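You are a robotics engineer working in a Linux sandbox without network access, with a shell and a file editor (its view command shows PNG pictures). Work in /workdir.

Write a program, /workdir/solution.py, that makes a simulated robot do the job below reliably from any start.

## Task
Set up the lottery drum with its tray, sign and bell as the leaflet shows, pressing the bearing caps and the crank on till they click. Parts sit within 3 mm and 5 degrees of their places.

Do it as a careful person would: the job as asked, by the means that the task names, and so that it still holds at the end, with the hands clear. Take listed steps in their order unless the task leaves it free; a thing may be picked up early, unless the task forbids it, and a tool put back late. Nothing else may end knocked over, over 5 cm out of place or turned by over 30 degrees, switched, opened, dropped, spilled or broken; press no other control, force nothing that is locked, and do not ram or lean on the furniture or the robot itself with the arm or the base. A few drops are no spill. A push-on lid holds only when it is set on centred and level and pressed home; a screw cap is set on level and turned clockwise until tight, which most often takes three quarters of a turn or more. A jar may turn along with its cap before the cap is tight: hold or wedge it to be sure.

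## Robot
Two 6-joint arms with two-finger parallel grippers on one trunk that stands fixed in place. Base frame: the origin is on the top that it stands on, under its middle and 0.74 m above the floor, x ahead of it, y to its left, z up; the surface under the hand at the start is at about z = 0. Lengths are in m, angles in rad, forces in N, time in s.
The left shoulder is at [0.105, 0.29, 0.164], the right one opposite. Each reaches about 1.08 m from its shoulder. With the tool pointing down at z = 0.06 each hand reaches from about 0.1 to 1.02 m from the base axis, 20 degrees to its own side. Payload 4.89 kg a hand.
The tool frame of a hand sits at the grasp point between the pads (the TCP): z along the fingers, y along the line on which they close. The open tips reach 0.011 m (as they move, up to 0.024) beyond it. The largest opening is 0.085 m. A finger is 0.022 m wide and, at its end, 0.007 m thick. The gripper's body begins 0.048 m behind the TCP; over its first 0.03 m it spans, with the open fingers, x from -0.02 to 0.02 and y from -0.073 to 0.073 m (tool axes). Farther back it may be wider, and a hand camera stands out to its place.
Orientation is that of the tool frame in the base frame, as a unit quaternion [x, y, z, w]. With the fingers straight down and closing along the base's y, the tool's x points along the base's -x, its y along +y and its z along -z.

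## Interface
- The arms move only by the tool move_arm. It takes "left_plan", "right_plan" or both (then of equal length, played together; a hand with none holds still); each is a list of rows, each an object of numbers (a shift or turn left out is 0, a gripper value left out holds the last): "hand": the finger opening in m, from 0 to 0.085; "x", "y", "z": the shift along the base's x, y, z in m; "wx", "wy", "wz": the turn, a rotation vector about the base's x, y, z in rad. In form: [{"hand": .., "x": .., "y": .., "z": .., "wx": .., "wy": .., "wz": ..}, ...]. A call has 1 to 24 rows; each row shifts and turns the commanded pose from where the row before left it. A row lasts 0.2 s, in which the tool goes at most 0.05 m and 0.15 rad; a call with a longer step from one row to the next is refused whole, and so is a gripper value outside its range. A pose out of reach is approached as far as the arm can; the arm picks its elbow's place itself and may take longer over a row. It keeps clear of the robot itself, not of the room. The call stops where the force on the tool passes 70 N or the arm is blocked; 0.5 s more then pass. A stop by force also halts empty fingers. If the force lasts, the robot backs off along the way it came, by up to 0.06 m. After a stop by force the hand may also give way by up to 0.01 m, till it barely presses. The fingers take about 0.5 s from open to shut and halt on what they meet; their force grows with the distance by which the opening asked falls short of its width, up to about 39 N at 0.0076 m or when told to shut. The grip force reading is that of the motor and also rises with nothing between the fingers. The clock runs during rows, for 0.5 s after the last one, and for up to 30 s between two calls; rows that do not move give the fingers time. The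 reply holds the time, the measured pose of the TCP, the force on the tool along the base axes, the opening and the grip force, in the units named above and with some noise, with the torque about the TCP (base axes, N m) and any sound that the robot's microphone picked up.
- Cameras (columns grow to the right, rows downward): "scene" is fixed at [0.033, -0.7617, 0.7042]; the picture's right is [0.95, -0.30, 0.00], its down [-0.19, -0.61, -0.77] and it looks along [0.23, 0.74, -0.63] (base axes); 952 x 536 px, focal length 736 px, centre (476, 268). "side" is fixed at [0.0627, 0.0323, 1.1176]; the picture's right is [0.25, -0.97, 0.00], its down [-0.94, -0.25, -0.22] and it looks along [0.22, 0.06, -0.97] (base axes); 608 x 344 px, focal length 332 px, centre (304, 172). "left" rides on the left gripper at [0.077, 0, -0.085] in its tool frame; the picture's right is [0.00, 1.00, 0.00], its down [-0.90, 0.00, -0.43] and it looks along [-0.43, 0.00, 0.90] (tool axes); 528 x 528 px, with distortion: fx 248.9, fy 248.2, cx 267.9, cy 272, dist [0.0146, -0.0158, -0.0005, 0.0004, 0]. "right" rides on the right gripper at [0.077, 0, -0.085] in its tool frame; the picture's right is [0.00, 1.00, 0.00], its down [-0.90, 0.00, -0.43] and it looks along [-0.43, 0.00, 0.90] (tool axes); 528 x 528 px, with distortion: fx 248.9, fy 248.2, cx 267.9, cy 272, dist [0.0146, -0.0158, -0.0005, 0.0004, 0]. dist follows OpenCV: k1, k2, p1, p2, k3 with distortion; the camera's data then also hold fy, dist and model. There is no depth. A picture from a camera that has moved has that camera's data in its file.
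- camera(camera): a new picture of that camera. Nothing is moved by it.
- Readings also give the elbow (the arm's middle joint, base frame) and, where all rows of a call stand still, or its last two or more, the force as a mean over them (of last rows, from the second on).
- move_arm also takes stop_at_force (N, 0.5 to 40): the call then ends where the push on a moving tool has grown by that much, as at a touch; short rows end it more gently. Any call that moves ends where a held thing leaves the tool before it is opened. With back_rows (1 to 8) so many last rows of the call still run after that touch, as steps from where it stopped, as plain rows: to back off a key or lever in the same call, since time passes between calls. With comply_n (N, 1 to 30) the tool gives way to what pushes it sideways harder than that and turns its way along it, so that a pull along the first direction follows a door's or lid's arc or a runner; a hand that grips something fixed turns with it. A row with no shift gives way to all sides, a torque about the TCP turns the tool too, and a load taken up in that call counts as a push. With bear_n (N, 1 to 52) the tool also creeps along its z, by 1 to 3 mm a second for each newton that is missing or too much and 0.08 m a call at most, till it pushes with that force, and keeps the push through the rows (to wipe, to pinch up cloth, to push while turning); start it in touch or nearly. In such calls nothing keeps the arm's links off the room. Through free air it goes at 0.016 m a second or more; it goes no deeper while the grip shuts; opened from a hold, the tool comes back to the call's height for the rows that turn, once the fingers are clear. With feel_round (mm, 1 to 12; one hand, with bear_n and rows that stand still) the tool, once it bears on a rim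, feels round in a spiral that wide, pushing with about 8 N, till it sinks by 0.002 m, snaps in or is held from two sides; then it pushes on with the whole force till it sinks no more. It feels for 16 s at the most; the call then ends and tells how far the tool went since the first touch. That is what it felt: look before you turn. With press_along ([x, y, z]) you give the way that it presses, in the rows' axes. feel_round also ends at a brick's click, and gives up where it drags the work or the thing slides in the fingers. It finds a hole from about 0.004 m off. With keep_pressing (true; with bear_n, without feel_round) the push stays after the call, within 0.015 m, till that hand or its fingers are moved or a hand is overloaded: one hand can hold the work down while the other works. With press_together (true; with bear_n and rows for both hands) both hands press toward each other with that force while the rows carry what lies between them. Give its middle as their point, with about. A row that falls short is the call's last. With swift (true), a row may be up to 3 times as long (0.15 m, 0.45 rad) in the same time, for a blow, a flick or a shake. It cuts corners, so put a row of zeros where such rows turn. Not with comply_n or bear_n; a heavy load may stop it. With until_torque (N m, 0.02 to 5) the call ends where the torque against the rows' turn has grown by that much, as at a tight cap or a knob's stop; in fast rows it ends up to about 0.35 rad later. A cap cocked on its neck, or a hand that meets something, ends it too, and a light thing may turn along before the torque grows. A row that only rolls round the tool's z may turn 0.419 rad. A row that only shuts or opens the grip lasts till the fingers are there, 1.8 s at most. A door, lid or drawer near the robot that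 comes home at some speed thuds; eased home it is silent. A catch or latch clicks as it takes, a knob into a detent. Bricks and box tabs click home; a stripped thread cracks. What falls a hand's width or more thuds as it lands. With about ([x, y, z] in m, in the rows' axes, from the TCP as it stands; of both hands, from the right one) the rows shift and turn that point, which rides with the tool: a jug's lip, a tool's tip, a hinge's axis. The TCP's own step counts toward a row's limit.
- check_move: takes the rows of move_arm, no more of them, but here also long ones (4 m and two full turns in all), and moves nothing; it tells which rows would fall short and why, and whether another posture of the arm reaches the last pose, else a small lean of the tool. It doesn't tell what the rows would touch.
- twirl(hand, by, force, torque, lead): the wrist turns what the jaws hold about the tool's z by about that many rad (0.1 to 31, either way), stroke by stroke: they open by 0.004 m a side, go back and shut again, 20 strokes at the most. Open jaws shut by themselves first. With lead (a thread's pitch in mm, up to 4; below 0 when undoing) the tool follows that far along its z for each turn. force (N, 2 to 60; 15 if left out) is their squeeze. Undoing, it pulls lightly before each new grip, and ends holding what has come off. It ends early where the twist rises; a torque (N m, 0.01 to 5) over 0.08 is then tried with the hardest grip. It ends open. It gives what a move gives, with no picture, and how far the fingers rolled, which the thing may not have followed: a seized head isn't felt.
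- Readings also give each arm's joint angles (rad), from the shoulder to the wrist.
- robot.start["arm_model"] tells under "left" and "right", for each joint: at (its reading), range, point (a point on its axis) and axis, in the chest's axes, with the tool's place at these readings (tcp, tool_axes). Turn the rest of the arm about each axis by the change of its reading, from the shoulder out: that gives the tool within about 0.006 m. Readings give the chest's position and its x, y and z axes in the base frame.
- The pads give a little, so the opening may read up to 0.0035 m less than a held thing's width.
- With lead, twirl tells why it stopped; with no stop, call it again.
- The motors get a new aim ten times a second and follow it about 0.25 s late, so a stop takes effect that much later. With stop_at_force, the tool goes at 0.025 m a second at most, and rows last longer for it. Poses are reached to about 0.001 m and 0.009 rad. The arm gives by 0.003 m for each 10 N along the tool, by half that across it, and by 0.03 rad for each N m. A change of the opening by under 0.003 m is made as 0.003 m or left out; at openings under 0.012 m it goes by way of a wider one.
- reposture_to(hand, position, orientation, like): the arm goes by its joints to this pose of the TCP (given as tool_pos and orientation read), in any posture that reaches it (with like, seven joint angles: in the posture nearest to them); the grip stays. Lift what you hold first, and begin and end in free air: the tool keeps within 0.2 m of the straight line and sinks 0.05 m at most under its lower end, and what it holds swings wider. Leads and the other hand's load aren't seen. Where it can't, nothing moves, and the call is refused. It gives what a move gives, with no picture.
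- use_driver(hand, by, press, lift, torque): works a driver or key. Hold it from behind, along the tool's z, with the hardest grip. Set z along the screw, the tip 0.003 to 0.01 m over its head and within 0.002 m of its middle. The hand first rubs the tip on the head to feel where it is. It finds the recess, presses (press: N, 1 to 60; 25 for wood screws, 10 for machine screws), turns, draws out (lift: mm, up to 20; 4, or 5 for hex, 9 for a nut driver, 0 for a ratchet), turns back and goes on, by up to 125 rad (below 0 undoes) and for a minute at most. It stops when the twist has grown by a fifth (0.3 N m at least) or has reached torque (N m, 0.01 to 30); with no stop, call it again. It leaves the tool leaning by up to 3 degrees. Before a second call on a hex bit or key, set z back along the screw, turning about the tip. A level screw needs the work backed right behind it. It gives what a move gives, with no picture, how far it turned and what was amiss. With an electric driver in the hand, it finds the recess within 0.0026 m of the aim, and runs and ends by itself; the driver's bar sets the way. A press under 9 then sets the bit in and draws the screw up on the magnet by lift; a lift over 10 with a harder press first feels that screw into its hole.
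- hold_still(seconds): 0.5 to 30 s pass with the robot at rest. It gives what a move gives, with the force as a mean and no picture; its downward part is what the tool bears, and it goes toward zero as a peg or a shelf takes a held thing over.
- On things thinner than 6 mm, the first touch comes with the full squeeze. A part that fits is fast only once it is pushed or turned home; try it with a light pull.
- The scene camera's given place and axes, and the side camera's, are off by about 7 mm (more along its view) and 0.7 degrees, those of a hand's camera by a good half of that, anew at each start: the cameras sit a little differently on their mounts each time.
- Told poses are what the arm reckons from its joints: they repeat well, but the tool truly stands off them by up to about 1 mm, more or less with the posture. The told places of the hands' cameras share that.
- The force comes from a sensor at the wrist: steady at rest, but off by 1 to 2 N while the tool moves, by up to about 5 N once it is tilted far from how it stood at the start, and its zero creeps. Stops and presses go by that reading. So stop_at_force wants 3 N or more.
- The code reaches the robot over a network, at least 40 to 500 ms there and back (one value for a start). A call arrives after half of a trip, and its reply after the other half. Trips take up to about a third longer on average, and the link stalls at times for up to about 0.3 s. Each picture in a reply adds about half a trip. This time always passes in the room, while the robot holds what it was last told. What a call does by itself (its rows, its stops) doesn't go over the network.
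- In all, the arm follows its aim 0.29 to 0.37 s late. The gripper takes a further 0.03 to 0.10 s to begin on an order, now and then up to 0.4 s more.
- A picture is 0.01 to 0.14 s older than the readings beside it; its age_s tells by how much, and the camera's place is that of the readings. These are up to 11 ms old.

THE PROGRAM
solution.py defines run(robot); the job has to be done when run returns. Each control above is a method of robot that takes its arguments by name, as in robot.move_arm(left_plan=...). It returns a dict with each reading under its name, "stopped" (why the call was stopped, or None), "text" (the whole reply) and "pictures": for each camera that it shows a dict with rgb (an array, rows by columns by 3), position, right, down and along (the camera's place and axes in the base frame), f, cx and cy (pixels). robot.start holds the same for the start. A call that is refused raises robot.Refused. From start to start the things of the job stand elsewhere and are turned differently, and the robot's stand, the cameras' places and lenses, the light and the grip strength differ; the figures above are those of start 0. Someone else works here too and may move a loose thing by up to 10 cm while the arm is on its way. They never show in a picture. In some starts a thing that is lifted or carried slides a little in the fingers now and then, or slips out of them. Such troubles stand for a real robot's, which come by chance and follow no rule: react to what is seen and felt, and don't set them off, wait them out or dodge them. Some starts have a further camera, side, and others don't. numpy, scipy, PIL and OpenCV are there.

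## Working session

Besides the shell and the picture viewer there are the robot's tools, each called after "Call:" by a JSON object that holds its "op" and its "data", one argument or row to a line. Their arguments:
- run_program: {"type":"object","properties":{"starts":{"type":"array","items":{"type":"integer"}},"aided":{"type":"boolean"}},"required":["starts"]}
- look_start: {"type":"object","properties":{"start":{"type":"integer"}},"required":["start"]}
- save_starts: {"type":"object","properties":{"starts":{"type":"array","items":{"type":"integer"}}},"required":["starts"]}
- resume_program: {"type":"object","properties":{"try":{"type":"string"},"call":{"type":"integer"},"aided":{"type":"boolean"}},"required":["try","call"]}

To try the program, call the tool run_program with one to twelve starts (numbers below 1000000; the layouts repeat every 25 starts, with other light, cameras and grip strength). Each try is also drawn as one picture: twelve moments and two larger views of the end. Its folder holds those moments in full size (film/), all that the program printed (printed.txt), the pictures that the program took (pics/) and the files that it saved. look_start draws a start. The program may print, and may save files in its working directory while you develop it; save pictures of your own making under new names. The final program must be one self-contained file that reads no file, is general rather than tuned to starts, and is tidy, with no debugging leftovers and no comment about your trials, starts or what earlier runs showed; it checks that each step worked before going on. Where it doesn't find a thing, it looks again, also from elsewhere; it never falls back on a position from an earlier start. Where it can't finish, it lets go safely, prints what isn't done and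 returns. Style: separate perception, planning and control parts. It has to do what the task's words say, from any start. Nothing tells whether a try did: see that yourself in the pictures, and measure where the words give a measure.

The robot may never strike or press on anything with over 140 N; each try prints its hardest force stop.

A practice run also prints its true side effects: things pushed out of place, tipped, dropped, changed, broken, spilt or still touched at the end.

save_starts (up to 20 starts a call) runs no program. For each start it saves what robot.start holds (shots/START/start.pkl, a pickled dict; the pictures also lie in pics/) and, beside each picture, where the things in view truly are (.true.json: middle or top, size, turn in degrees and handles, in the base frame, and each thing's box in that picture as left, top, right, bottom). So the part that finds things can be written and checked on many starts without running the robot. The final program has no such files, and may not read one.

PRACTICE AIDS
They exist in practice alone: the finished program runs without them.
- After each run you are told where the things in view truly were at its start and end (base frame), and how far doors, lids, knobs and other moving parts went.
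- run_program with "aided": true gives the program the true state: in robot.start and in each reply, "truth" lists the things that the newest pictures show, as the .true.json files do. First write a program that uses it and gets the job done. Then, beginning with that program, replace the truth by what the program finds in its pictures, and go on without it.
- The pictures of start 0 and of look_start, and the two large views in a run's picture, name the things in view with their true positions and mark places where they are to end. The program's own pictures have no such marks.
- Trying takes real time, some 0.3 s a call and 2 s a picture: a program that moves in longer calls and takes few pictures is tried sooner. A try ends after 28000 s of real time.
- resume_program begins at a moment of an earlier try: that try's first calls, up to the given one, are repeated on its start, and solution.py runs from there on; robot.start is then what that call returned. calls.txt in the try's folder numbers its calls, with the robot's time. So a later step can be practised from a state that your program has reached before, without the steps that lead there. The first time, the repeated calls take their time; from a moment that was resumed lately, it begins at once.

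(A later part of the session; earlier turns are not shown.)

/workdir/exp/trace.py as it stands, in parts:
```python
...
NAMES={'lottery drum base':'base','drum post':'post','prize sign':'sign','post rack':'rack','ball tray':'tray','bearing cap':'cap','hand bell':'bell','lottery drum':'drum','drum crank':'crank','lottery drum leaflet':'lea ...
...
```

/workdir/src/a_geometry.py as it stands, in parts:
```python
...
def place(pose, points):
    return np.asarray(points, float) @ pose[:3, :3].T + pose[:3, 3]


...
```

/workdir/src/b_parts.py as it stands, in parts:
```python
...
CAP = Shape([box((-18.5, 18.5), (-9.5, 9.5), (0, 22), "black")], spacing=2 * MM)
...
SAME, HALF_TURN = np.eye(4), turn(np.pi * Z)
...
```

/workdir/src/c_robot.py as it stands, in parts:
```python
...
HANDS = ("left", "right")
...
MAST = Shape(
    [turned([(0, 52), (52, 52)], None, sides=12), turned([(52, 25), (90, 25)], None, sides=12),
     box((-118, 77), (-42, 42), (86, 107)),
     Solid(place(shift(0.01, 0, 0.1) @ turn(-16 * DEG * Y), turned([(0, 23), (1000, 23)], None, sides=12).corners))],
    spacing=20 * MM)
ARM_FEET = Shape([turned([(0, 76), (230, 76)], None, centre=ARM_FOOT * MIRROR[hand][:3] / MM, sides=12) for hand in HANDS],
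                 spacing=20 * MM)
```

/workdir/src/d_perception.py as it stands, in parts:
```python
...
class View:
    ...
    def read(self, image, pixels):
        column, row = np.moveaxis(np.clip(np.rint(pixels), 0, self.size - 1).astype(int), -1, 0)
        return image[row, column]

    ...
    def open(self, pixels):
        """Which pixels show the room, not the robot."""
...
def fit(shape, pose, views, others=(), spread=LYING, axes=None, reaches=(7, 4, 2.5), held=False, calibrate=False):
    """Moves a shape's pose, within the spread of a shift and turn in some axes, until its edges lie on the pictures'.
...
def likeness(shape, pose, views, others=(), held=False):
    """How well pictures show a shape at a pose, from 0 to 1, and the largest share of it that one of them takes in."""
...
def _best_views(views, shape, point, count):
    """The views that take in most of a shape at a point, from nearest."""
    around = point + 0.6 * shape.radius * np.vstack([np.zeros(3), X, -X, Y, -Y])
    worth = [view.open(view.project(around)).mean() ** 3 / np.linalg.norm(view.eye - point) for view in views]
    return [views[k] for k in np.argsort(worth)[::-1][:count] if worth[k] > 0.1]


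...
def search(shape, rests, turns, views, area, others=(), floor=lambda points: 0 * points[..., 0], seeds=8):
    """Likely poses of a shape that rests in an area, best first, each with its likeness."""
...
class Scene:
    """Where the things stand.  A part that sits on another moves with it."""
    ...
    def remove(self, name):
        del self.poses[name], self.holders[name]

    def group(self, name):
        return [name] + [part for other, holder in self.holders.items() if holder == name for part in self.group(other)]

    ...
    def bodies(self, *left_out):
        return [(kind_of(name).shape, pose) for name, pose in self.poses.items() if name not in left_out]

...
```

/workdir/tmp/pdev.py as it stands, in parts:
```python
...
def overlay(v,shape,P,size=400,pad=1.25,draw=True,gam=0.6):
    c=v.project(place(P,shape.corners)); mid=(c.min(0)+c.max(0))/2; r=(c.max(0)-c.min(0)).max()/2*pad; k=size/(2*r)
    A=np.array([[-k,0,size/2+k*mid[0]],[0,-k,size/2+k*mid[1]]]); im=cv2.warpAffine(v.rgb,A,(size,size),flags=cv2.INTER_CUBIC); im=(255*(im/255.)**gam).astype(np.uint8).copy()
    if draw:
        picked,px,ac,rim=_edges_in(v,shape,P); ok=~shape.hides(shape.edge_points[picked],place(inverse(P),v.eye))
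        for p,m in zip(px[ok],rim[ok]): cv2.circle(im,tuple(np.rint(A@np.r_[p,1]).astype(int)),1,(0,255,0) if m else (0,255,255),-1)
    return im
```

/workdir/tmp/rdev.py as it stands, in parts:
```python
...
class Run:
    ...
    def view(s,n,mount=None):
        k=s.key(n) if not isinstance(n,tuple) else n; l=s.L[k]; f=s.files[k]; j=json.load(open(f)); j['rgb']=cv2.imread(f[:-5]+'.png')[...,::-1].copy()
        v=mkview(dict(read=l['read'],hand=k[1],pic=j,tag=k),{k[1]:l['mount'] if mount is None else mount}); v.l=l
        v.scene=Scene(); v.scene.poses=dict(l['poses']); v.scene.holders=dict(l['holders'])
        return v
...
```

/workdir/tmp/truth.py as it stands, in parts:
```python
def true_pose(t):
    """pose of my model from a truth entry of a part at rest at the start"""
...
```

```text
 323  569s  INJECTED DROP post 2 at 0.72 [0.36 0.15 0.28]
 324  571s  ! go_over: the hand lost its hold
 327  573s   looked at [0.36 0.15 0.02] from [0.3  0.19 0.37]
 330  576s   looked at [0.36 0.15 0.02] from [0.48 0.09 0.39]
 330  576s LANDED post 2 [0.479, 0.164, 0.006] yaw -164.0 tilt 90 moved 0.115 from z 0.28
 334  582s   looked at [ 0.49  0.15 -0.01] from [0.49 0.16 0.28]
 338  588s   looked at [0.49 0.16 0.  ] from [0.41 0.31 0.25]
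 342  594s   looked at [0.49 0.15 0.01] from [0.33 0.15 0.25]
 344  601s pick cap 2 right w37/57 slant 0 cost 0.65
 347  606s    shows sign 0.47 0.65
 350  614s    measured cap 2 [-1.  -0.6  0.  -0.  -0.  -0. ] [0.84 1.  ]
 356  623s    between fingers 0.68
 360  632s    > {} heard: thud, thud [-0.7  0.4 -0.5]
 360  632s  INJECTED DROP cap 2 at 0.68 [0.24 0.13 0.23]
 361  634s  ! go_over: the hand lost its hold
 366  642s   looked at [0.24 0.13 0.02] from [0.25 0.13 0.37]
 372  653s   looked at [0.24 0.13 0.02] from [0.44 0.13 0.33]
 372  653s LANDED cap 2 [0.164, 0.287, 0.01] yaw -168.0 tilt 90 moved 0.172 from z 0.23
 376  659s   looked at [0.16 0.28 0.02] from [0.23 0.24 0.28]
 382  672s   looked at [ 0.17  0.3  -0.  ] from [0.11 0.34 0.28]
 386  678s   looked at [0.15 0.3  0.02] from [0.07 0.19 0.27]
Not done: post 1, post 2, tray, drum, cap 1, cap 2, crank, sign, bell.
 388  683s END cpu 65 pics 83

start 84: the program ran to its end; ended at 629 s after 400 calls; force stops 0; side effects: none; picture: runs/021_start84/film.png
truly, at the start (base frame, m): lottery drum base middle [0.203, -0.063, 0.016], turned 73.0 degrees; drum post middle [0.471, 0.065, 0.074], turned -13.0 degrees; drum post middle [0.459, 0.012, 0.074], turned -13.0 degrees; lottery drum middle [0.391, -0.348, 0.069], turned 56.0 degrees; ball tray middle [0.304, 0.354, 0.01], turned 175.0 degrees; hand bell middle [0.155, -0.349, 0.048], turned -175.0 degrees; prize sign middle [0.483, 0.119, 0.06], turned -13.0 degrees; bearing cap middle [0.274, 0.124, 0.011], turned 138.0 degrees; bearing cap middle [0.245, 0.254, 0.011], turned -97.0 degrees; drum crank middle [0.212, -0.274, 0.011], turned -172.0 degrees; lottery drum leaflet middle [0.619, -0.105, 0.133], turned -96.0 degrees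; post rack middle [0.471, 0.065, 0.012], turned -103.0 degrees; stand shelf middle [0.364, -0.613, 0.021], turned -96.0 degrees
truly, at the end (base frame, m): lottery drum base middle [0.203, -0.063, 0.016], turned 73.0 degrees; drum post middle [0.471, 0.065, 0.074], turned -13.0 degrees; drum post middle [0.459, 0.012, 0.074], turned -13.0 degrees; lottery drum middle [0.391, -0.348, 0.069], turned 14.0 degrees; ball tray middle [0.302, 0.355, 0.01], turned -179.0 degrees; hand bell middle [0.287, -0.332, 0.015], turned -51.0 degrees; prize sign middle [0.348, -0.053, 0.003], turned 163.0 degrees; bearing cap middle [0.274, 0.124, 0.011], turned 138.0 degrees; bearing cap middle [0.249, 0.262, 0.011], turned -86.0 degrees; drum crank middle [0.233, -0.287, 0.011], turned 35.0 degrees
.1 -0.1]
 291  487s  INJECTED DROP crank at 0.51 [ 0.25 -0.15  0.23]
 292  488s  ! go_over: the hand lost its hold
 295  489s   looked at [ 0.25 -0.15  0.02] from [ 0.18 -0.1   0.37]
 298  491s   looked at [ 0.25 -0.15  0.02] from [ 0.37 -0.14  0.39]
 298  491s LANDED crank [0.233, -0.287, 0.011] yaw 35.0 tilt 90 moved 0.140 from z 0.23
 302  496s   looked at [ 0.24 -0.28  0.02] from [ 0.23 -0.27  0.28]
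 306  501s   looked at [ 0.25 -0.29  0.01] from [ 0.09 -0.2   0.25]
 310  506s   looked at [ 0.24 -0.29  0.  ] from [ 0.24 -0.11  0.25]
 312  510s pick drum right w54/74 slant 0 cost 0.19
 315  514s    shows crank 0.13 1.0
 315  514s    search crank 1 0.77[ 0.23 -0.32  0.01] 125deg 0.47[ 0.3  -0.27  0.01] 124deg 0.37[ 0.22 -0.32  0.01] 109deg 0.35[ 0.3  -0.29  0.01] 110deg
 317  518s    measured drum [ 0.4 -0.3 -0.  -0.  -0.  -0.1] [0.8 1. ]
 323  526s    between fingers 0.86
 327  532s    > {} heard: thud [-0.1  0.1 -0.6]
 327  532s  INJECTED DROP drum at 0.29 [ 0.39 -0.35  0.25]
 328  534s  ! go_over: the hand lost its hold
 331  536s   looked at [ 0.39 -0.35  0.02] from [ 0.33 -0.31  0.37]
 334  538s   looked at [ 0.39 -0.35  0.02] from [ 0.49 -0.21  0.36]
 334  538s LANDED drum [0.391, -0.348, 0.069] yaw 14.0 tilt 90 moved 0.001 from z 0.25
 337  540s   looked at [ 0.38 -0.35  0.06] from [ 0.38 -0.35  0.38]
 340  542s   looked at [ 0.38 -0.35  0.07] from [ 0.22 -0.26  0.35]
 343  545s   looked at [ 0.38 -0.34  0.07] from [ 0.37 -0.16  0.35]
 345  549s pick post 2 left w12/23 slant 0 cost 0.52
 350  555s    measured post 2 [ 1.5 -0.7 -0.   0.  -0.   0.3] [0.96 0.98]
 356  562s    between fingers 0.76
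 362  570s  INJECTED DROP post 2 at 0.22 [0.47 0.07 0.23]
 363  571s  ! go_over: the hand lost its hold
 366  573s   looked at [0.47 0.06 0.02] from [0.46 0.07 0.37]
 369  575s   looked at [0.47 0.06 0.02] from [ 0.29 -0.03  0.34]
 369  575s LANDED post 2 [0.471, 0.065, 0.074] yaw -13.0 tilt 0 moved 0.001 from z 0.24
 373  579s   looked at [0.46 0.05 0.09] from [0.45 0.05 0.28]
 378  590s   looked at [0.48 0.07 0.08] from [0.52 0.14 0.28]
 382  596s   looked at [0.46 0.06 0.07] from [0.39 0.19 0.25]
 384  600s pick cap 2 right w19/39 slant 15 cost 2.16
 390  613s    measured cap 2 [-2.4  1.6  0.  -0.   0.   1. ] [0.42 1.  ]
 396  620s    between fingers 0.19
 398  624s  ! pick: it is not between the fingers
 398  624s skip cap 2 it is not between the fingers
Not done: post 1, post 2, tray, drum, cap 1, cap 2, crank, sign, bell.
 400  629s END cpu 85 pics 83

start 85: the program ran to its end; ended at 664 s after 418 calls; force stops 0; side effects: none; picture: runs/021_start85/film.png
truly, at the start (base frame, m): lottery drum base middle [0.3, -0.004, 0.016], turned -13.0 degrees; drum post middle [0.361, 0.297, 0.074], turned 3.0 degrees; drum post middle [0.365, 0.242, 0.074], turned 3.0 degrees; lottery drum middle [0.411, -0.271, 0.069], turned 110.0 degrees; ball tray middle [0.15, 0.181, 0.01], turned -93.0 degrees; hand bell middle [0.103, -0.228, 0.048], turned 62.0 degrees; prize sign middle [0.358, 0.352, 0.06], turned 3.0 degrees; bearing cap middle [0.058, 0.12, 0.011], turned -55.0 degrees; bearing cap middle [0.25, 0.346, 0.011], turned 162.0 degrees; drum crank middle [0.212, -0.24, 0.011], turned 163.0 degrees; lottery drum leaflet middle [0.578, -0.029, 0.133], turned -83.0 degrees; post rack middle [0.361, 0.297, 0.012], turned -87.0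 degrees; stand shelf middle [0.454, -0.527, 0.021], turned -82.0 degrees; stand shelf middle [0.37, -0.539, 0.021], turned -82.0 degrees; shelf rest middle [0.37, -0.539, 0.007], turned -82.0 degrees; stand shelf middle [0.286, -0.55, 0.021], turned -82.0 degrees
truly, at the end (base frame, m): lottery drum base middle [0.3, -0.004, 0.016], turned -13.0 degrees; drum post middle [0.417, 0.153, 0.006], turned -3.0 degrees; drum post middle [0.349, 0.23, 0.03], turned 145.0 degrees; lottery drum middle [0.333, -0.082, 0.091], turned 68.0 degrees; ball tray middle [0.152, 0.174, 0.01], turned -103.0 degrees; hand bell middle [0.164, -0.081, 0.029], turned 7.0 degrees; prize sign middle [0.359, 0.353, 0.06], turned 4.0 degrees; bearing cap middle [0.012, 0.115, 0.01], turned -19.0 degrees; bearing cap middle [0.252, 0.365, 0.011], turned 178.0 degrees; drum crank middle [0.208, -0.241, 0.011], turned 167.0 degrees
99  502s    measured drum [-0.8  0.4 -0.  -0.  -0.  -0.1] [0.7 1. ]
 305  510s    between fingers 0.83
 311  520s    > {} heard: thud [0.4 0.2 0.2]
 311  520s  INJECTED DROP drum at 0.99 [0.32 0.02 0.28]
 312  521s  ! go_over: the hand lost its hold
 315  523s   looked at [0.32 0.02 0.02] from [0.32 0.01 0.37]
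 318  525s   looked at [0.32 0.02 0.02] from [ 0.23 -0.15  0.33]
 318  525s LANDED drum [0.333, -0.082, 0.091] yaw 68.0 tilt 90 moved 0.101 from z 0.28
 321  526s   looked at [ 0.33 -0.09  0.1 ] from [ 0.29 -0.16  0.38]
 324  529s   looked at [ 0.32 -0.09  0.08] from [0.32 0.02 0.4 ]
 329  532s   looked at [ 0.34 -0.08  0.08] from [ 0.47 -0.09  0.37]
 331  536s pick post 2 left w12/32 slant 0 cost 0.14
 336  542s    measured post 2 [ 1.7  1.3 -0.  -0.  -0.   0.1] [0.93 1.  ]
 342  550s    between fingers 0.89
 348  559s    > {} heard: thud [-0.1  0.2  0.5]
 348  559s  INJECTED DROP post 2 at 0.57 [0.38 0.21 0.28]
 349  560s  ! go_over: the hand lost its hold
 352  562s   looked at [0.38 0.21 0.02] from [0.37 0.2  0.36]
 355  564s   looked at [0.38 0.21 0.02] from [0.21 0.31 0.33]
 355  564s LANDED post 2 [0.417, 0.153, 0.006] yaw -3.0 tilt 90 moved 0.066 from z 0.28
 359  572s   looked at [0.42 0.14 0.01] from [0.42 0.22 0.27]
 363  577s   looked at [ 0.42  0.14 -0.01] from [0.42 0.04 0.3 ]
 367  582s   looked at [0.4  0.16 0.01] from [0.28 0.1  0.27]
 369  587s pick cap 2 right w37/57 slant 15 cost 1.14
 372  592s    shows bell 0.15 0.93
 372  592s    search bell 1 0.20[ 0.17 -0.13  0.  ] -3deg 0.19[ 0.17 -0.13  0.  ] 72deg 0.19[ 0.17 -0.13  0.  ] 42deg
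 375  599s    measured cap 2 [ 0.2 -0.3  0.   0.   0.  -0.3] [0.53 1.  ]
 381  607s    between fingers 0.77
 385  612s  INJECTED DROP cap 2 at 0.30 [0.06 0.12 0.14]
 386  614s  ! go_over: the hand lost its hold
 391  619s   looked at [0.06 0.12 0.02] from [0.05 0.11 0.37]
 396  625s   looked at [0.06 0.12 0.02] from [ 0.16 -0.05  0.34]
 396  625s LANDED cap 2 [0.012, 0.115, 0.01] yaw -19.0 tilt 90 moved 0.046 from z 0.14
 403  635s   looked at [-0.    0.11  0.01] from [-0.01  0.11  0.28]
 406  644s    ! go_over: there is no free way for the right hand
 406  644s    ! go_over: there is no free way for the right hand
 406  644s    ! go_over: there is no free way for the right hand
 412  655s   looked at [0.   0.13 0.01] from [0.07 0.26 0.27]
 416  660s   looked at [0.03 0.13 0.  ] from [0.15 0.14 0.27]
Not done: post 1, post 2, tray, drum, cap 1, cap 2, crank, sign, bell.
 418  664s END cpu 78 pics 85

start 86: the program ran to its end; ended at 674 s after 404 calls; force stops 0; side effects: none; picture: runs/021_start86/film.png
truly, at the start (base frame, m): lottery drum base middle [0.33, 0.019, 0.016], turned -179.0 degrees; drum post middle [0.439, 0.311, 0.074], turned 10.0 degrees; drum post middle [0.448, 0.256, 0.074], turned 10.0 degrees; lottery drum middle [0.381, -0.221, 0.069], turned 91.0 degrees; ball tray middle [0.282, 0.227, 0.01], turned 33.0 degrees; hand bell middle [0.211, -0.309, 0.048], turned -23.0 degrees; prize sign middle [0.429, 0.365, 0.06], turned 10.0 degrees; bearing cap middle [0.149, 0.109, 0.011], turned 34.0 degrees; bearing cap middle [0.446, 0.187, 0.011], turned 69.0 degrees; drum crank middle [0.167, -0.146, 0.011], turned -166.0 degrees; lottery drum leaflet middle [0.619, 0.001, 0.133], turned -92.0 degrees; post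 rack middle [0.439, 0.311, 0.012], turned -80.0 degrees
truly, at the end (base frame, m): lottery drum base middle [0.33, 0.019, 0.016], turned -179.0 degrees; drum post middle [0.438, 0.278, 0.09], turned 18.0 degrees; drum post middle [0.449, 0.257, 0.074], turned 10.0 degrees; lottery drum middle [0.38, -0.22, 0.069], turned 55.0 degrees; ball tray middle [0.28, 0.226, 0.01], turned 33.0 degrees; hand bell middle [0.335, -0.102, 0.029], turned -44.0 degrees; prize sign middle [0.49, -0.009, 0.003], turned -12.0 degrees; bearing cap middle [0.231, 0.084, 0.032], turned 100.0 degrees; bearing cap middle [0.499, 0.169, 0.011], turned 69.0 degrees; drum crank middle [0.15, -0.184, 0.011], turned 148.0 degrees
sured crank [ 1.9  0.  -0.1 -0.  -0.4 -0. ] [0.75 1.  ]
 284  492s    between fingers 0.69
 288  500s    > {} heard: thud [-0.4 -0.2  0.2]
 288  500s  INJECTED DROP crank at 0.60 [ 0.2  -0.09  0.23]
 289  501s  ! go_over: the hand lost its hold
 294  505s   looked at [ 0.2  -0.09  0.02] from [ 0.24 -0.03  0.36]
 296  510s    ! go_over: there is no free way for the left hand
 302  524s   looked at [ 0.2  -0.09  0.02] from [ 0.21 -0.22  0.38]
 302  524s LANDED crank [0.15, -0.184, 0.011] yaw 148.0 tilt 90 moved 0.107 from z 0.23
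 308  531s   looked at [ 0.15 -0.18  0.01] from [ 0.15 -0.17  0.27]
 312  537s   looked at [ 0.15 -0.17  0.  ] from [ 0.15 -0.    0.24]
 316  543s   looked at [ 0.16 -0.18  0.02] from [ 0.3  -0.1   0.24]
 318  549s pick drum right w54/74 slant 0 cost 0.20
 323  557s    measured drum [-0.5  0.9 -0.   0.   0.   0.2] [0.74 1.  ]
 329  566s    between fingers 0.78
 335  575s  INJECTED DROP drum at 0.08 [ 0.38 -0.22  0.12]
 336  576s  ! go_over: the hand lost its hold
 339  578s   looked at [ 0.38 -0.22  0.02] from [ 0.3  -0.22  0.37]
 342  581s   looked at [ 0.38 -0.22  0.02] from [ 0.49 -0.28  0.39]
 342  581s LANDED drum [0.38, -0.22, 0.069] yaw 55.0 tilt 90 moved 0.001 from z 0.12
 345  584s   looked at [ 0.37 -0.22  0.06] from [ 0.36 -0.23  0.38]
 348  587s   looked at [ 0.38 -0.23  0.06] from [ 0.21 -0.33  0.35]
 351  590s   looked at [ 0.37 -0.21  0.08] from [ 0.37 -0.39  0.35]
 353  596s pick post 2 left w12/23 slant 0 cost 0.44
 358  602s    measured post 2 [ 0.1  0.1 -0.   0.  -0.   0.1] [0.92 1.  ]
 364  611s    between fingers 0.91
 368  619s    > {} heard: thud [-0.8  0.4  0.2]
 368  619s  INJECTED DROP post 2 at 0.45 [0.44 0.25 0.28]
 369  620s  ! go_over: the hand lost its hold
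 372  623s   looked at [0.44 0.25 0.02] from [0.45 0.08 0.35]
 376  629s   looked at [0.44 0.25 0.02] from [0.36 0.41 0.35]
 376  629s LANDED post 2 [0.438, 0.278, 0.09] yaw 18.0 tilt 0 moved 0.024 from z 0.28
 380  634s   looked at [0.44 0.29 0.1 ] from [0.43 0.29 0.27]
 384  639s   looked at [0.43 0.28 0.09] from [0.32 0.35 0.24]
 388  645s   looked at [0.44 0.28 0.09] from [0.47 0.39 0.26]
 388  645s pick cap 2 left w37/57 slant 15 cost 1.23
 394  657s    measured cap 2 [ 0.1  1.1 -0.  -0.  -0.  -0.4] [0.45 1.  ]
 400  665s    between fingers 0.02
 402  669s  ! pick: it is not between the fingers
 402  669s skip cap 2 it is not between the fingers
Not done: post 1, post 2, tray, drum, cap 1, cap 2, crank, sign, bell.
 404  674s END cpu 89 pics 89
```

```bash
cd /workdir && for k in post sign tray cap bell crank drum; do grep -H "LANDED $k" runs/021_*/printed.txt | sed -E 's/runs\/021_start([0-9]+).*LANDED/\1/; s/yaw [-0-9.]+ //' ; done | awk '{printf "%s%s", $0, (NR%2? "   |   ":"\n")}'; echo; grep -H "skip\|INJECTED" runs/021_*/printed.txt | grep skip | cut -c1-120; grep -H "left the tool" runs/021_*/printed.txt | cut -c1-160
```

```text
75 post 1 [0.458, 0.194, 0.066] tilt 0 moved 0.049 from z 0.28   |   75 post 2 [0.489, 0.226, 0.026] tilt 76 moved 0.037 from z 0.28
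76 post 1 [0.217, 0.158, 0.074] tilt 0 moved 0.001 from z 0.17   |   77 post 1 [0.403, 0.285, 0.074] tilt 0 moved 0.001 from z 0.11
77 post 2 [0.594, 0.329, 0.025] tilt 99 moved 0.188 from z 0.28   |   78 post 1 [0.285, 0.148, 0.074] tilt 0 moved 0.001 from z 0.15
78 post 2 [0.191, 0.112, 0.019] tilt 101 moved 0.143 from z 0.29   |   79 post 1 [0.455, 0.087, 0.028] tilt 90 moved 0.075 from z 0.28
79 post 2 [0.369, 0.192, 0.021] tilt 103 moved 0.052 from z 0.31   |   80 post 1 [0.506, 0.392, 0.074] tilt 0 moved 0.001 from z 0.14
80 post 2 [0.571, 0.41, 0.08] tilt 51 moved 0.097 from z 0.27   |   81 post 1 [0.418, 0.165, 0.09] tilt 0 moved 0.027 from z 0.28
82 post 1 [0.279, 0.159, 0.026] tilt 78 moved 0.071 from z 0.28   |   82 post 2 [0.366, 0.326, 0.083] tilt 26 moved 0.035 from z 0.28
83 post 1 [0.358, 0.083, 0.088] tilt 0 moved 0.033 from z 0.27   |   83 post 2 [0.479, 0.164, 0.006] tilt 90 moved 0.115 from z 0.28
84 post 1 [0.459, 0.012, 0.074] tilt 0 moved 0.001 from z 0.29   |   84 post 2 [0.471, 0.065, 0.074] tilt 0 moved 0.001 from z 0.24
85 post 1 [0.349, 0.229, 0.03] tilt 90 moved 0.092 from z 0.27   |   85 post 2 [0.417, 0.153, 0.006] tilt 90 moved 0.066 from z 0.28
86 post 1 [0.449, 0.257, 0.074] tilt 0 moved 0.001 from z 0.18   |   86 post 2 [0.438, 0.278, 0.09] tilt 0 moved 0.024 from z 0.28
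75 sign [0.399, 0.347, 0.06] tilt 7 moved 0.006 from z 0.19   |   76 sign [0.301, -0.243, 0.003] tilt 90 moved 0.140 from z 0.29
77 sign [0.422, 0.312, 0.039] tilt 90 moved 0.058 from z 0.26   |   78 sign [0.442, 0.217, 0.053] tilt 150 moved 0.160 from z 0.28
79 sign [0.24, 0.314, 0.06] tilt 0 moved 0.001 from z 0.21   |   80 sign [0.395, 0.382, 0.003] tilt 90 moved 0.097 from z 0.26
81 sign [0.462, 0.177, 0.027] tilt 90 moved 0.034 from z 0.27   |   82 sign [0.527, 0.397, 0.025] tilt 90 moved 0.190 from z 0.26
83 sign [0.386, 0.385, 0.06] tilt 7 moved 0.007 from z 0.08   |   84 sign [0.348, -0.053, 0.003] tilt 90 moved 0.145 from z 0.26
85 sign [0.359, 0.352, 0.06] tilt 0 moved 0.001 from z 0.10   |   86 sign [0.49, -0.009, 0.003] tilt 90 moved 0.062 from z 0.26
75 tray [0.18, -0.039, 0.01] tilt 0 moved 0.016 from z 0.17   |   77 tray [0.116, 0.188, 0.01] tilt 0 moved 0.119 from z 0.22
80 tray [0.441, 0.807, 0.025] tilt 90 moved 0.284 from z 0.23   |   81 tray [0.224, 0.201, 0.01] tilt 0 moved 0.008 from z 0.11
82 tray [0.14, 0.197, 0.01] tilt 0 moved 0.092 from z 0.23   |   83 tray [0.203, 0.324, 0.01] tilt 0 moved 0.008 from z 0.21
84 tray [0.302, 0.355, 0.01] tilt 0 moved 0.002 from z 0.11   |   85 tray [0.152, 0.174, 0.01] tilt 0 moved 0.004 from z 0.22
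86 tray [0.28, 0.226, 0.01] tilt 0 moved 0.002 from z 0.08   |   75 cap 1 [0.398, 0.154, 0.01] tilt 90 moved 0.060 from z 0.23
75 cap 2 [0.306, 0.0, 0.033] tilt 0 moved 0.023 from z 0.17   |   76 cap 1 [0.442, 0.145, 0.011] tilt 0 moved 0.068 from z 0.23
76 cap 2 [-0.136, 0.382, 0.011] tilt 0 moved 0.423 from z 0.23   |   77 cap 1 [0.254, 0.098, 0.033] tilt 166 moved 0.088 from z 0.27
77 cap 2 [0.25, 0.286, 0.011] tilt 0 moved 0.051 from z 0.24   |   78 cap 2 [0.249, -0.042, 0.032] tilt 90 moved 0.062 from z 0.25
79 cap 1 [0.117, 0.149, 0.011] tilt 0 moved 0.066 from z 0.22   |   79 cap 2 [0.228, -0.052, 0.011] tilt 0 moved 0.001 from z 0.04
80 cap 1 [0.444, 0.443, 0.01] tilt 90 moved 0.047 from z 0.23   |   80 cap 2 [0.377, 0.288, 0.033] tilt 0 moved 0.008 from z 0.23
81 cap 1 [0.334, -0.02, 0.032] tilt 90 moved 0.012 from z 0.22   |   81 cap 2 [0.329, 0.201, 0.011] tilt 0 moved 0.034 from z 0.23
82 cap 1 [0.105, -0.047, 0.01] tilt 90 moved 0.064 from z 0.10   |   82 cap 2 [0.291, 0.572, 0.01] tilt 90 moved 0.105 from z 0.23
83 cap 1 [0.409, 0.496, 0.011] tilt 0 moved 0.012 from z 0.22   |   83 cap 2 [0.164, 0.287, 0.01] tilt 90 moved 0.172 from z 0.23
84 cap 1 [0.249, 0.262, 0.011] tilt 0 moved 0.010 from z 0.08   |   85 cap 1 [0.252, 0.365, 0.011] tilt 180 moved 0.018 from z 0.20
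85 cap 2 [0.012, 0.115, 0.01] tilt 90 moved 0.046 from z 0.14   |   86 cap 1 [0.231, 0.084, 0.032] tilt 90 moved 0.028 from z 0.24
75 bell [0.424, -0.327, 0.015] tilt 101 moved 0.069 from z 0.26   |   77 bell [0.165, -0.113, 0.048] tilt 0 moved 0.053 from z 0.31
78 bell [0.413, -0.123, 0.015] tilt 101 moved 0.097 from z 0.25   |   79 bell [0.191, -0.559, 0.015] tilt 101 moved 0.260 from z 0.26
80 bell [0.069, -0.018, 0.015] tilt 101 moved 0.143 from z 0.26   |   81 bell [0.216, -0.328, 0.048] tilt 0 moved 0.001 from z 0.18
82 bell [0.203, -0.141, 0.015] tilt 100 moved 0.079 from z 0.28   |   83 bell [0.359, -0.213, 0.015] tilt 101 moved 0.061 from z 0.16
85 bell [0.164, -0.081, 0.029] tilt 84 moved 0.038 from z 0.26   |   86 bell [0.335, -0.102, 0.029] tilt 121 moved 0.158 from z 0.26
75 crank [0.379, -0.135, 0.022] tilt 90 moved 0.051 from z 0.22   |   76 crank [0.245, -0.174, 0.011] tilt 90 moved 0.146 from z 0.22
77 crank [0.228, -0.172, 0.011] tilt 90 moved 0.010 from z 0.14   |   78 crank [0.01, -0.203, 0.011] tilt 90 moved 0.174 from z 0.23
79 crank [0.109, -0.214, 0.011] tilt 90 moved 0.092 from z 0.22   |   80 crank [0.119, 0.117, 0.011] tilt 90 moved 0.098 from z 0.22
81 crank [0.16, -0.287, 0.022] tilt 21 moved 0.081 from z 0.19   |   83 crank [0.179, -0.062, 0.022] tilt 96 moved 0.030 from z 0.22
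84 crank [0.233, -0.287, 0.011] tilt 90 moved 0.140 from z 0.23   |   85 crank [0.208, -0.241, 0.011] tilt 90 moved 0.004 from z 0.07
86 crank [0.15, -0.184, 0.011] tilt 90 moved 0.107 from z 0.23   |   75 drum [0.37, 0.223, 0.051] tilt 149 moved 0.257 from z 0.28
76 drum [0.275, -0.538, 0.072] tilt 34 moved 0.384 from z 0.28   |   77 drum [0.511, -0.232, 0.051] tilt 149 moved 0.197 from z 0.28
78 drum [0.276, -0.126, 0.091] tilt 90 moved 0.026 from z 0.28   |   79 drum [0.431, -0.222, 0.069] tilt 90 moved 0.014 from z 0.11
80 drum [0.447, 0.049, 0.056] tilt 18 moved 0.069 from z 0.29   |   81 drum [0.376, -0.27, 0.069] tilt 90 moved 0.057 from z 0.15
82 drum [0.145, -0.225, 0.069] tilt 90 moved 0.238 from z 0.28   |   83 drum [0.442, -0.029, 0.056] tilt 18 moved 0.114 from z 0.28
84 drum [0.391, -0.348, 0.069] tilt 90 moved 0.001 from z 0.25   |   85 drum [0.333, -0.082, 0.091] tilt 90 moved 0.101 from z 0.28
86 drum [0.38, -0.22, 0.069] tilt 90 moved 0.001 from z 0.12   |   
runs/021_start76/printed.txt:  99  230s skip tray the tray is not where it was
runs/021_start76/printed.txt: 185  397s skip bell the crank had been moved
runs/021_start76/printed.txt: 266  548s skip post 2 the tray had been moved
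runs/021_start76/printed.txt: 294  607s skip cap 2 no hand can get there
runs/021_start78/printed.txt:  96  184s skip tray it is not between the fingers
runs/021_start78/printed.txt: 102  194s skip cap 1 the tray had been moved
runs/021_start79/printed.txt:  74  157s skip tray there is no free way for the left hand
runs/021_start81/printed.txt: 328  493s skip post 2 the post 1 had been moved
runs/021_start82/printed.txt: 242  385s skip crank the crank had been moved
runs/021_start84/printed.txt: 273  455s skip bell no hand can get there
runs/021_start84/printed.txt: 398  624s skip cap 2 it is not between the fingers
runs/021_start86/printed.txt: 402  669s skip cap 2 it is not between the fingers
runs/021_start81/printed.txt: 225  360s    > {} stopped: stopped in row 4 (left hand): the held thing left the tool; the commanded pose is now the measured one 
```

```bash
cd /workdir && for s in 75 76 77 78 79 80 81 82 83 84 85 86; do echo "== $s"; awk '/pick /{exit} {print}' runs/021_start$s/printed.txt | grep -v "looked at\|mount\|find " | sed -E 's/ -?[0-9]+deg//g; s/ +/ /g; s/^ ?[0-9]+ [0-9]+s //' | awk '/^search (base|rack|drum|bell|tray|crank) 1[0-9]|^search base/{printf "%s %s; ", $2, substr($4,1,4); next} {print "\n  " substr($0,1,130)}' | grep -v '^$'; done
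```

```text
== 75
base 0.74; rack 0.75; drum 0.80; bell 0.65; tray 0.71; crank 0.71; 
  search cap 1 13 0.80[0.27 0.34 0. ] 0.80[0.27 0.34 0. ] 0.43[0.17 0.06 0. ] 0.42[0.18 0.06 0. ]
  search cap 2 13 0.74[0.18 0.06 0. ] 0.74[0.18 0.06 0. ] 0.49[ 0.31 -0.23 -0. ] 0.42[0.18 0.06 0. ]
== 76
base 0.76; rack 0.75; drum 0.79; bell 0.76; tray 0.77; crank 0.75; 
  search cap 1 13 0.83[ 0.46 0.35 -0. ] 0.83[ 0.46 0.35 -0. ] 0.63[ 0.13 0.19 -0. ] 0.42[ 0.47 0.35 -0. ]
  search cap 2 13 0.63[ 0.13 0.19 -0. ] 0.63[ 0.13 0.19 -0. ] 0.33[ 0.13 0.18 -0. ] 0.25[ 0.43 -0.19 0. ]
  _closer cap 2 [ 0.13 0.19 -0. ]
  search cap 2 2 0.89[0.13 0.18 0. ] 0.89[0.13 0.18 0. ] 0.43[0.12 0.18 0. ] 0.41[0.12 0.19 0. ]
  closer 0.89 [0.13 0.18 0. ]
== 77
base 0.57; rack 0.76; drum 0.68; bell 0.73; tray 0.76; crank 0.72; 
  search cap 1 13 0.75[ 0.3 0.46 -0. ] 0.75[ 0.3 0.46 -0. ] 0.70[0.19 0.34 0. ] 0.46[ 0.24 -0.17 -0. ]
  search cap 2 13 0.70[0.19 0.34 0. ] 0.46[ 0.24 -0.17 -0. ] 0.43[ 0.37 -0.42 0. ] 0.41[ 0.24 -0.17 -0. ]
  _closer cap 2 [0.19 0.34 0. ]
  search cap 2 2 0.88[ 0.19 0.34 -0. ] 0.52[ 0.2 0.34 -0. ] 0.44[ 0.19 0.34 -0. ] 0.33[ 0.19 0.35 -0. ]
  closer 0.88 [ 0.19 0.34 -0. ]
== 78
base 0.76; rack 0.73; drum 0.79; bell 0.76; tray 0.84; crank 0.82; 
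  search cap 1 13 0.96[ 0.1 0.14 -0. ] 0.96[ 0.1 0.14 -0. ] 0.88[ 0.14 0.24 -0. ] 0.88[ 0.14 0.24 -0. ]
  search cap 2 13 0.88[ 0.14 0.24 -0. ] 0.88[ 0.14 0.24 -0. ] 0.58[ 0.14 0.25 -0. ] 0.43[0.14 0.25 0. ]
== 79
base 0.68; rack 0.76; drum 0.65; bell 0.75; tray 0.83; crank 0.81; 
  search cap 1 13 0.91[ 0.06 0.16 -0. ] 0.91[ 0.06 0.16 -0. ] 0.88[ 0.06 0.16 -0. ] 0.84[ 0.23 -0.05 0. ]
  search cap 2 13 0.84[ 0.23 -0.05 0. ] 0.84[ 0.23 -0.05 0. ] 0.40[ 0.23 -0.04 -0. ] 0.37[ 0.24 -0.04 0. ]
== 80
base 0.70; rack 0.68; drum 0.74; bell 0.76; tray 0.77; crank 0.74; 
  search cap 1 13 0.79[ 0.38 0.49 -0. ] 0.79[ 0.38 0.49 -0. ] 0.72[0.27 0.39 0. ] 0.72[0.27 0.39 0. ]
  search cap 2 13 0.72[0.27 0.39 0. ] 0.72[0.27 0.39 0. ] 0.49[ 0.56 0.38 -0. ] 0.42[0.27 0.39 0. ]
== 81
base 0.70; rack 0.79; drum 0.80; bell 0.80; tray 0.80; crank 0.79; 
  search cap 1 13 0.80[ 0.55 0.31 -0. ] 0.35[0.33 0.21 0. ] 0.33[ 0.07 0.04 -0. ] 0.30[ 0.07 0.04 -0. ]
  search cap 2 13 0.40[ 0.08 0.03 -0. ] 0.36[0.33 0.21 0. ] 0.34[ 0.07 0.03 -0. ] 0.29[ 0.07 0.03 -0. ]
  _closer cap 2 [ 0.08 0.03 -0. ]
  search cap 2 2 0.43[0.06 0.03 0. ] 0.43[ 0.06 0.03 -0. ] 0.28[0.07 0.03 0. ] 0.22[ 0.07 0.03 -0. ]
  closer 0.43 [0.06 0.03 0. ]
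  _closer cap 2 [0.33 0.21 0. ]
  search cap 2 2 0.86[0.33 0.21 0. ] 0.86[0.33 0.21 0. ] 0.32[0.33 0.21 0. ] 0.29[ 0.34 0.2 -0. ]
  closer 0.86 [0.33 0.21 0. ]
== 82
base 0.69; rack 0.76; drum 0.77; bell 0.82; tray 0.77; crank 0.76; 
  search cap 1 13 0.92[0.09 0.02 0. ] 0.90[0.32 0.48 0. ] 0.90[ 0.32 0.48 -0. ] 0.50[ 0.08 0.02 -0. ]
  search cap 2 13 0.90[0.32 0.48 0. ] 0.90[ 0.32 0.48 -0. ] 0.45[ 0.32 0.48 -0. ] 0.43[ 0.32 0.49 -0. ]
== 83
base 0.70; rack 0.81; drum 0.76; bell 0.76; tray 0.82; crank 0.77; 
  search cap 1 13 0.90[ 0.39 0.54 -0. ] 0.90[ 0.39 0.54 -0. ] 0.75[0.2 0.25 0. ] 0.48[0.39 0.54 0. ]
  search cap 2 13 0.75[0.2 0.25 0. ] 0.75[0.2 0.25 0. ] 0.33[ 0.31 -0.12 -0. ] 0.31[ 0.48 -0.09 -0. ]
== 84
base 0.54; rack 0.78; drum 0.80; bell 0.79; tray 0.89; crank 0.72; 
  search cap 1 13 0.38[ 0.25 0.26 -0. ] 0.35[ 0.39 -0.28 -0. ] 0.34[ 0.39 -0.28 0. ] 0.31[ 0.39 -0.29 -0. ]
  _closer cap 1 [ 0.25 0.26 -0. ]
  search cap 1 2 0.76[0.24 0.25 0. ] 0.43[ 0.25 0.26 -0. ] 0.39[ 0.24 0.26 -0. ] 0.20[0.24 0.27 0. ]
  closer 0.76 [0.24 0.25 0. ]
  search cap 2 15 0.35[ 0.39 -0.28 -0. ] 0.34[ 0.39 -0.28 0. ] 0.31[ 0.39 -0.29 -0. ]
  search cap 2 16 0.67[ 0.27 0.12 -0. ] 0.67[ 0.27 0.12 -0. ] 0.29[ 0.28 0.13 -0. ] 0.14[0.27 0.11 0. ]
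  _closer cap 2 [ 0.27 0.12 -0. ]
  search cap 2 2 0.56[0.27 0.12 0. ] 0.31[ 0.27 0.14 -0. ] 0.20[0.28 0.12 0. ] 0.16[ 0.28 0.14 -0. ]
  closer 0.56 [0.27 0.12 0. ]
  search cap 2 19 0.45[0.51 0.15 0. ] 0.37[ 0.52 0.15 -0. ]
  _closer cap 2 [0.51 0.15 0. ]
  search cap 2 2 0.30[ 0.51 0.15 -0. ]
  closer 0.60 [ 0.51 0.13 -0. ]
  search cap 2 22 0.32[ 0.29 0.54 -0. ] 0.25[0.31 0.54 0. ] 0.23[ 0.13 0.53 -0. ] 0.20[0.13 0.57 0. ]
  search cap 2 23 0.76[-0.09 -0.07 0. ] 0.63[-0.09 -0.1 0. ] 0.48[-0.09 -0.09 -0. ] 0.48[-0.09 -0.07 -0. ]
  shun right [ 0.33 -0.16 0.57]
== 85
base 0.70; rack 0.71; drum 0.74; bell 0.77; tray 0.79; crank 0.80; 
  search cap 1 13 0.75[ 0.25 0.34 -0. ] 0.75[ 0.25 0.34 -0. ] 0.69[ 0.06 0.12 -0. ] 0.46[ 0.41 -0.48 -0. ]
  search cap 2 13 0.69[ 0.06 0.12 -0. ] 0.45[ 0.41 -0.48 -0. ] 0.44[ 0.23 -0.23 0. ] 0.43[ 0.23 -0.23 -0. ]
  _closer cap 2 [ 0.06 0.12 -0. ]
  ! go_over: there is no free way for the right hand
  search cap 2 2 0.74[0.06 0.12 0. ] 0.39[0.06 0.12 0. ] 0.35[0.06 0.12 0. ] 0.21[0.06 0.11 0. ]
  closer 0.74 [0.06 0.12 0. ]
== 86
base 0.55; rack 0.65; drum 0.77; bell 0.74; tray 0.81; crank 0.82; 
  search cap 1 13 0.85[ 0.15 0.11 -0. ] 0.85[ 0.15 0.11 -0. ] 0.55[ 0.26 -0.43 0. ] 0.50[ 0.35 -0.43 -0. ]
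  search cap 2 13 0.55[ 0.26 -0.43 0. ] 0.55[ 0.26 -0.43 0. ] 0.51[ 0.35 -0.43 -0. ] 0.50[ 0.35 -0.43 0. ]
  _closer cap 2 [ 0.26 -0.43 0. ]
  search cap 2 2 0.33[ 0.26 -0.43 0. ]
  closer 0.51 [ 0.27 -0.43 0. ]
  _closer cap 2 [ 0.35 -0.43 -0. ]
  search cap 2 2 0.45[ 0.35 -0.44 0. ] 0.45[ 0.35 -0.44 0. ] 0.29[ 0.36 -0.43 0. ] 0.27[ 0.36 -0.43 -0. ]
  closer 0.45 [ 0.35 -0.44 0. ]
  search cap 2 18 0.29[ 0.06 0.03 -0. ] 0.25[ 0.04 0.04 -0. ]
  search cap 2 19 0.27[ 0.45 0.2 -0. ]
  search cap 2 20
  search cap 2 21 0.49[ 0.18 -0.13 -0. ] 0.31[ 0.16 -0.14 -0. ] 0.30[ 0.05 0.04 -0. ] 0.28[0.06 0.03 0. ]
  _closer cap 2 [ 0.18 -0.13 -0. ]
  search cap 2 2 0.47[ 0.17 -0.14 -0. ] 0.26[ 0.16 -0.14 -0. ]
  closer 0.47 [ 0.17 -0.14 -0. ]
  search cap 2 24 0.74[ 0.45 0.19 -0. ] 0.26[ 0.45 0.2 -0. ]
```

```bash
cd /workdir && cat > tmp/capdev.py <<'E'
exec(open('/workdir/tmp/rdev.py').read())
import re
def survey_views(r,s):
    R=Run(r,s); txt=open(R.d+'/printed.txt').read()
    m=re.search(r'^ *(\d+) +\d+s (pick|== checkpoint)',txt,re.M); last=int(m.group(1))
    ks=[k for k in R.L if k[0]<=last]; later=[k for k in R.L if k[0]>last]
    mounts={h:R.L[[k for k in R.L if k[1]==h][-1]]['mount'] for h in HANDS}
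    views=[R.view(k,mounts[k[1]]) for k in ks]
    T={}
    for k in ks:
        for t in R.L[k]['truth']:
            if t['name'] in NAMES: T[(t['name'],tuple(np.round(t['centre'],2)))]=(NAMES[t['name']],true_pose(t)[1])
    sc=Scene(); l=R.L[later[0]]; sc.poses=dict(l['poses']); sc.holders=dict(l['holders'])
    for c in('cap 1','cap 2'):
        if c in sc.poses: sc.remove(c)
    return views,list(T.values()),sc
RUNS=[(20,s) for s in(50,51,52,53,57,59)]+[(21,s) for s in range(75,87)]
E
cat > tmp/t61.py <<'E'
exec(open('/workdir/tmp/capdev.py').read())
rows=[]
for r,s,pt in [(21,84,(.274,.124)),(21,81,(.327,.205)),(20,52,(.3,.456)),(20,57,(.316,.484)),(21,86,(.446,.187))]:
    views,T,sc=survey_views(r,s); P=min([p for n,p in T if n=='cap'],key=lambda p:np.linalg.norm(p[:2,3]-pt)); O=sc.bodies()+[(MAST,SAME),(ARM_FEET,SAME)]
    near=_best_views(views,CAP,place(P,CAP.centre),8); P=fit(CAP,P,near,O,reaches=(3,2.5))
    print(s,[(v.tag[0],np.round(likeness(CAP,P,[v],O),2).tolist()) for v in near])
    ims=[overlay(v,CAP,P,200,2.2,draw=False) for v in near]; rows.append(np.hstack(ims+[ims[0]*0]*(8-len(ims))))
cv2.imwrite('tmp/o.png',np.vstack(rows)[...,::-1])
E
python tmp/t61.py
```

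```text
84 [(56, [0.54, 1.0]), (60, [0.55, 1.0]), (45, [0.7, 1.0]), (21, [0.48, 1.0]), (37, [0.66, 1.0]), (40, [0.82, 1.0]), (52, [0.6, 1.0]), (27, [0.61, 1.0])]
81 [(54, [0.88, 1.0]), (60, [0.77, 1.0]), (17, [0.82, 1.0]), (37, [0.65, 1.0]), (34, [0.79, 1.0]), (23, [0.76, 1.0]), (12, [0.91, 1.0]), (31, [0.83, 1.0])]
52 [(111, [0.38, 1.0]), (99, [0.39, 1.0]), (103, [0.74, 1.0]), (107, [0.62, 1.0]), (95, [0.63, 1.0]), (83, [0.69, 1.0]), (0, [0.71, 1.0]), (12, [0.54, 1.0])]
57 [(79, [0.57, 1.0]), (0, [0.71, 1.0]), (76, [0.71, 1.0]), (65, [0.55, 1.0]), (12, [0.55, 1.0]), (2, [0.75, 1.0]), (115, [0.66, 1.0]), (59, [0.65, 1.0])]
86 [(36, [0.82, 1.0]), (61, [0.62, 1.0]), (17, [0.78, 1.0]), (88, [0.75, 1.0]), (33, [0.82, 1.0]), (23, [0.88, 1.0]), (0, [0.88, 1.0]), (30, [0.66, 1.0])]
```

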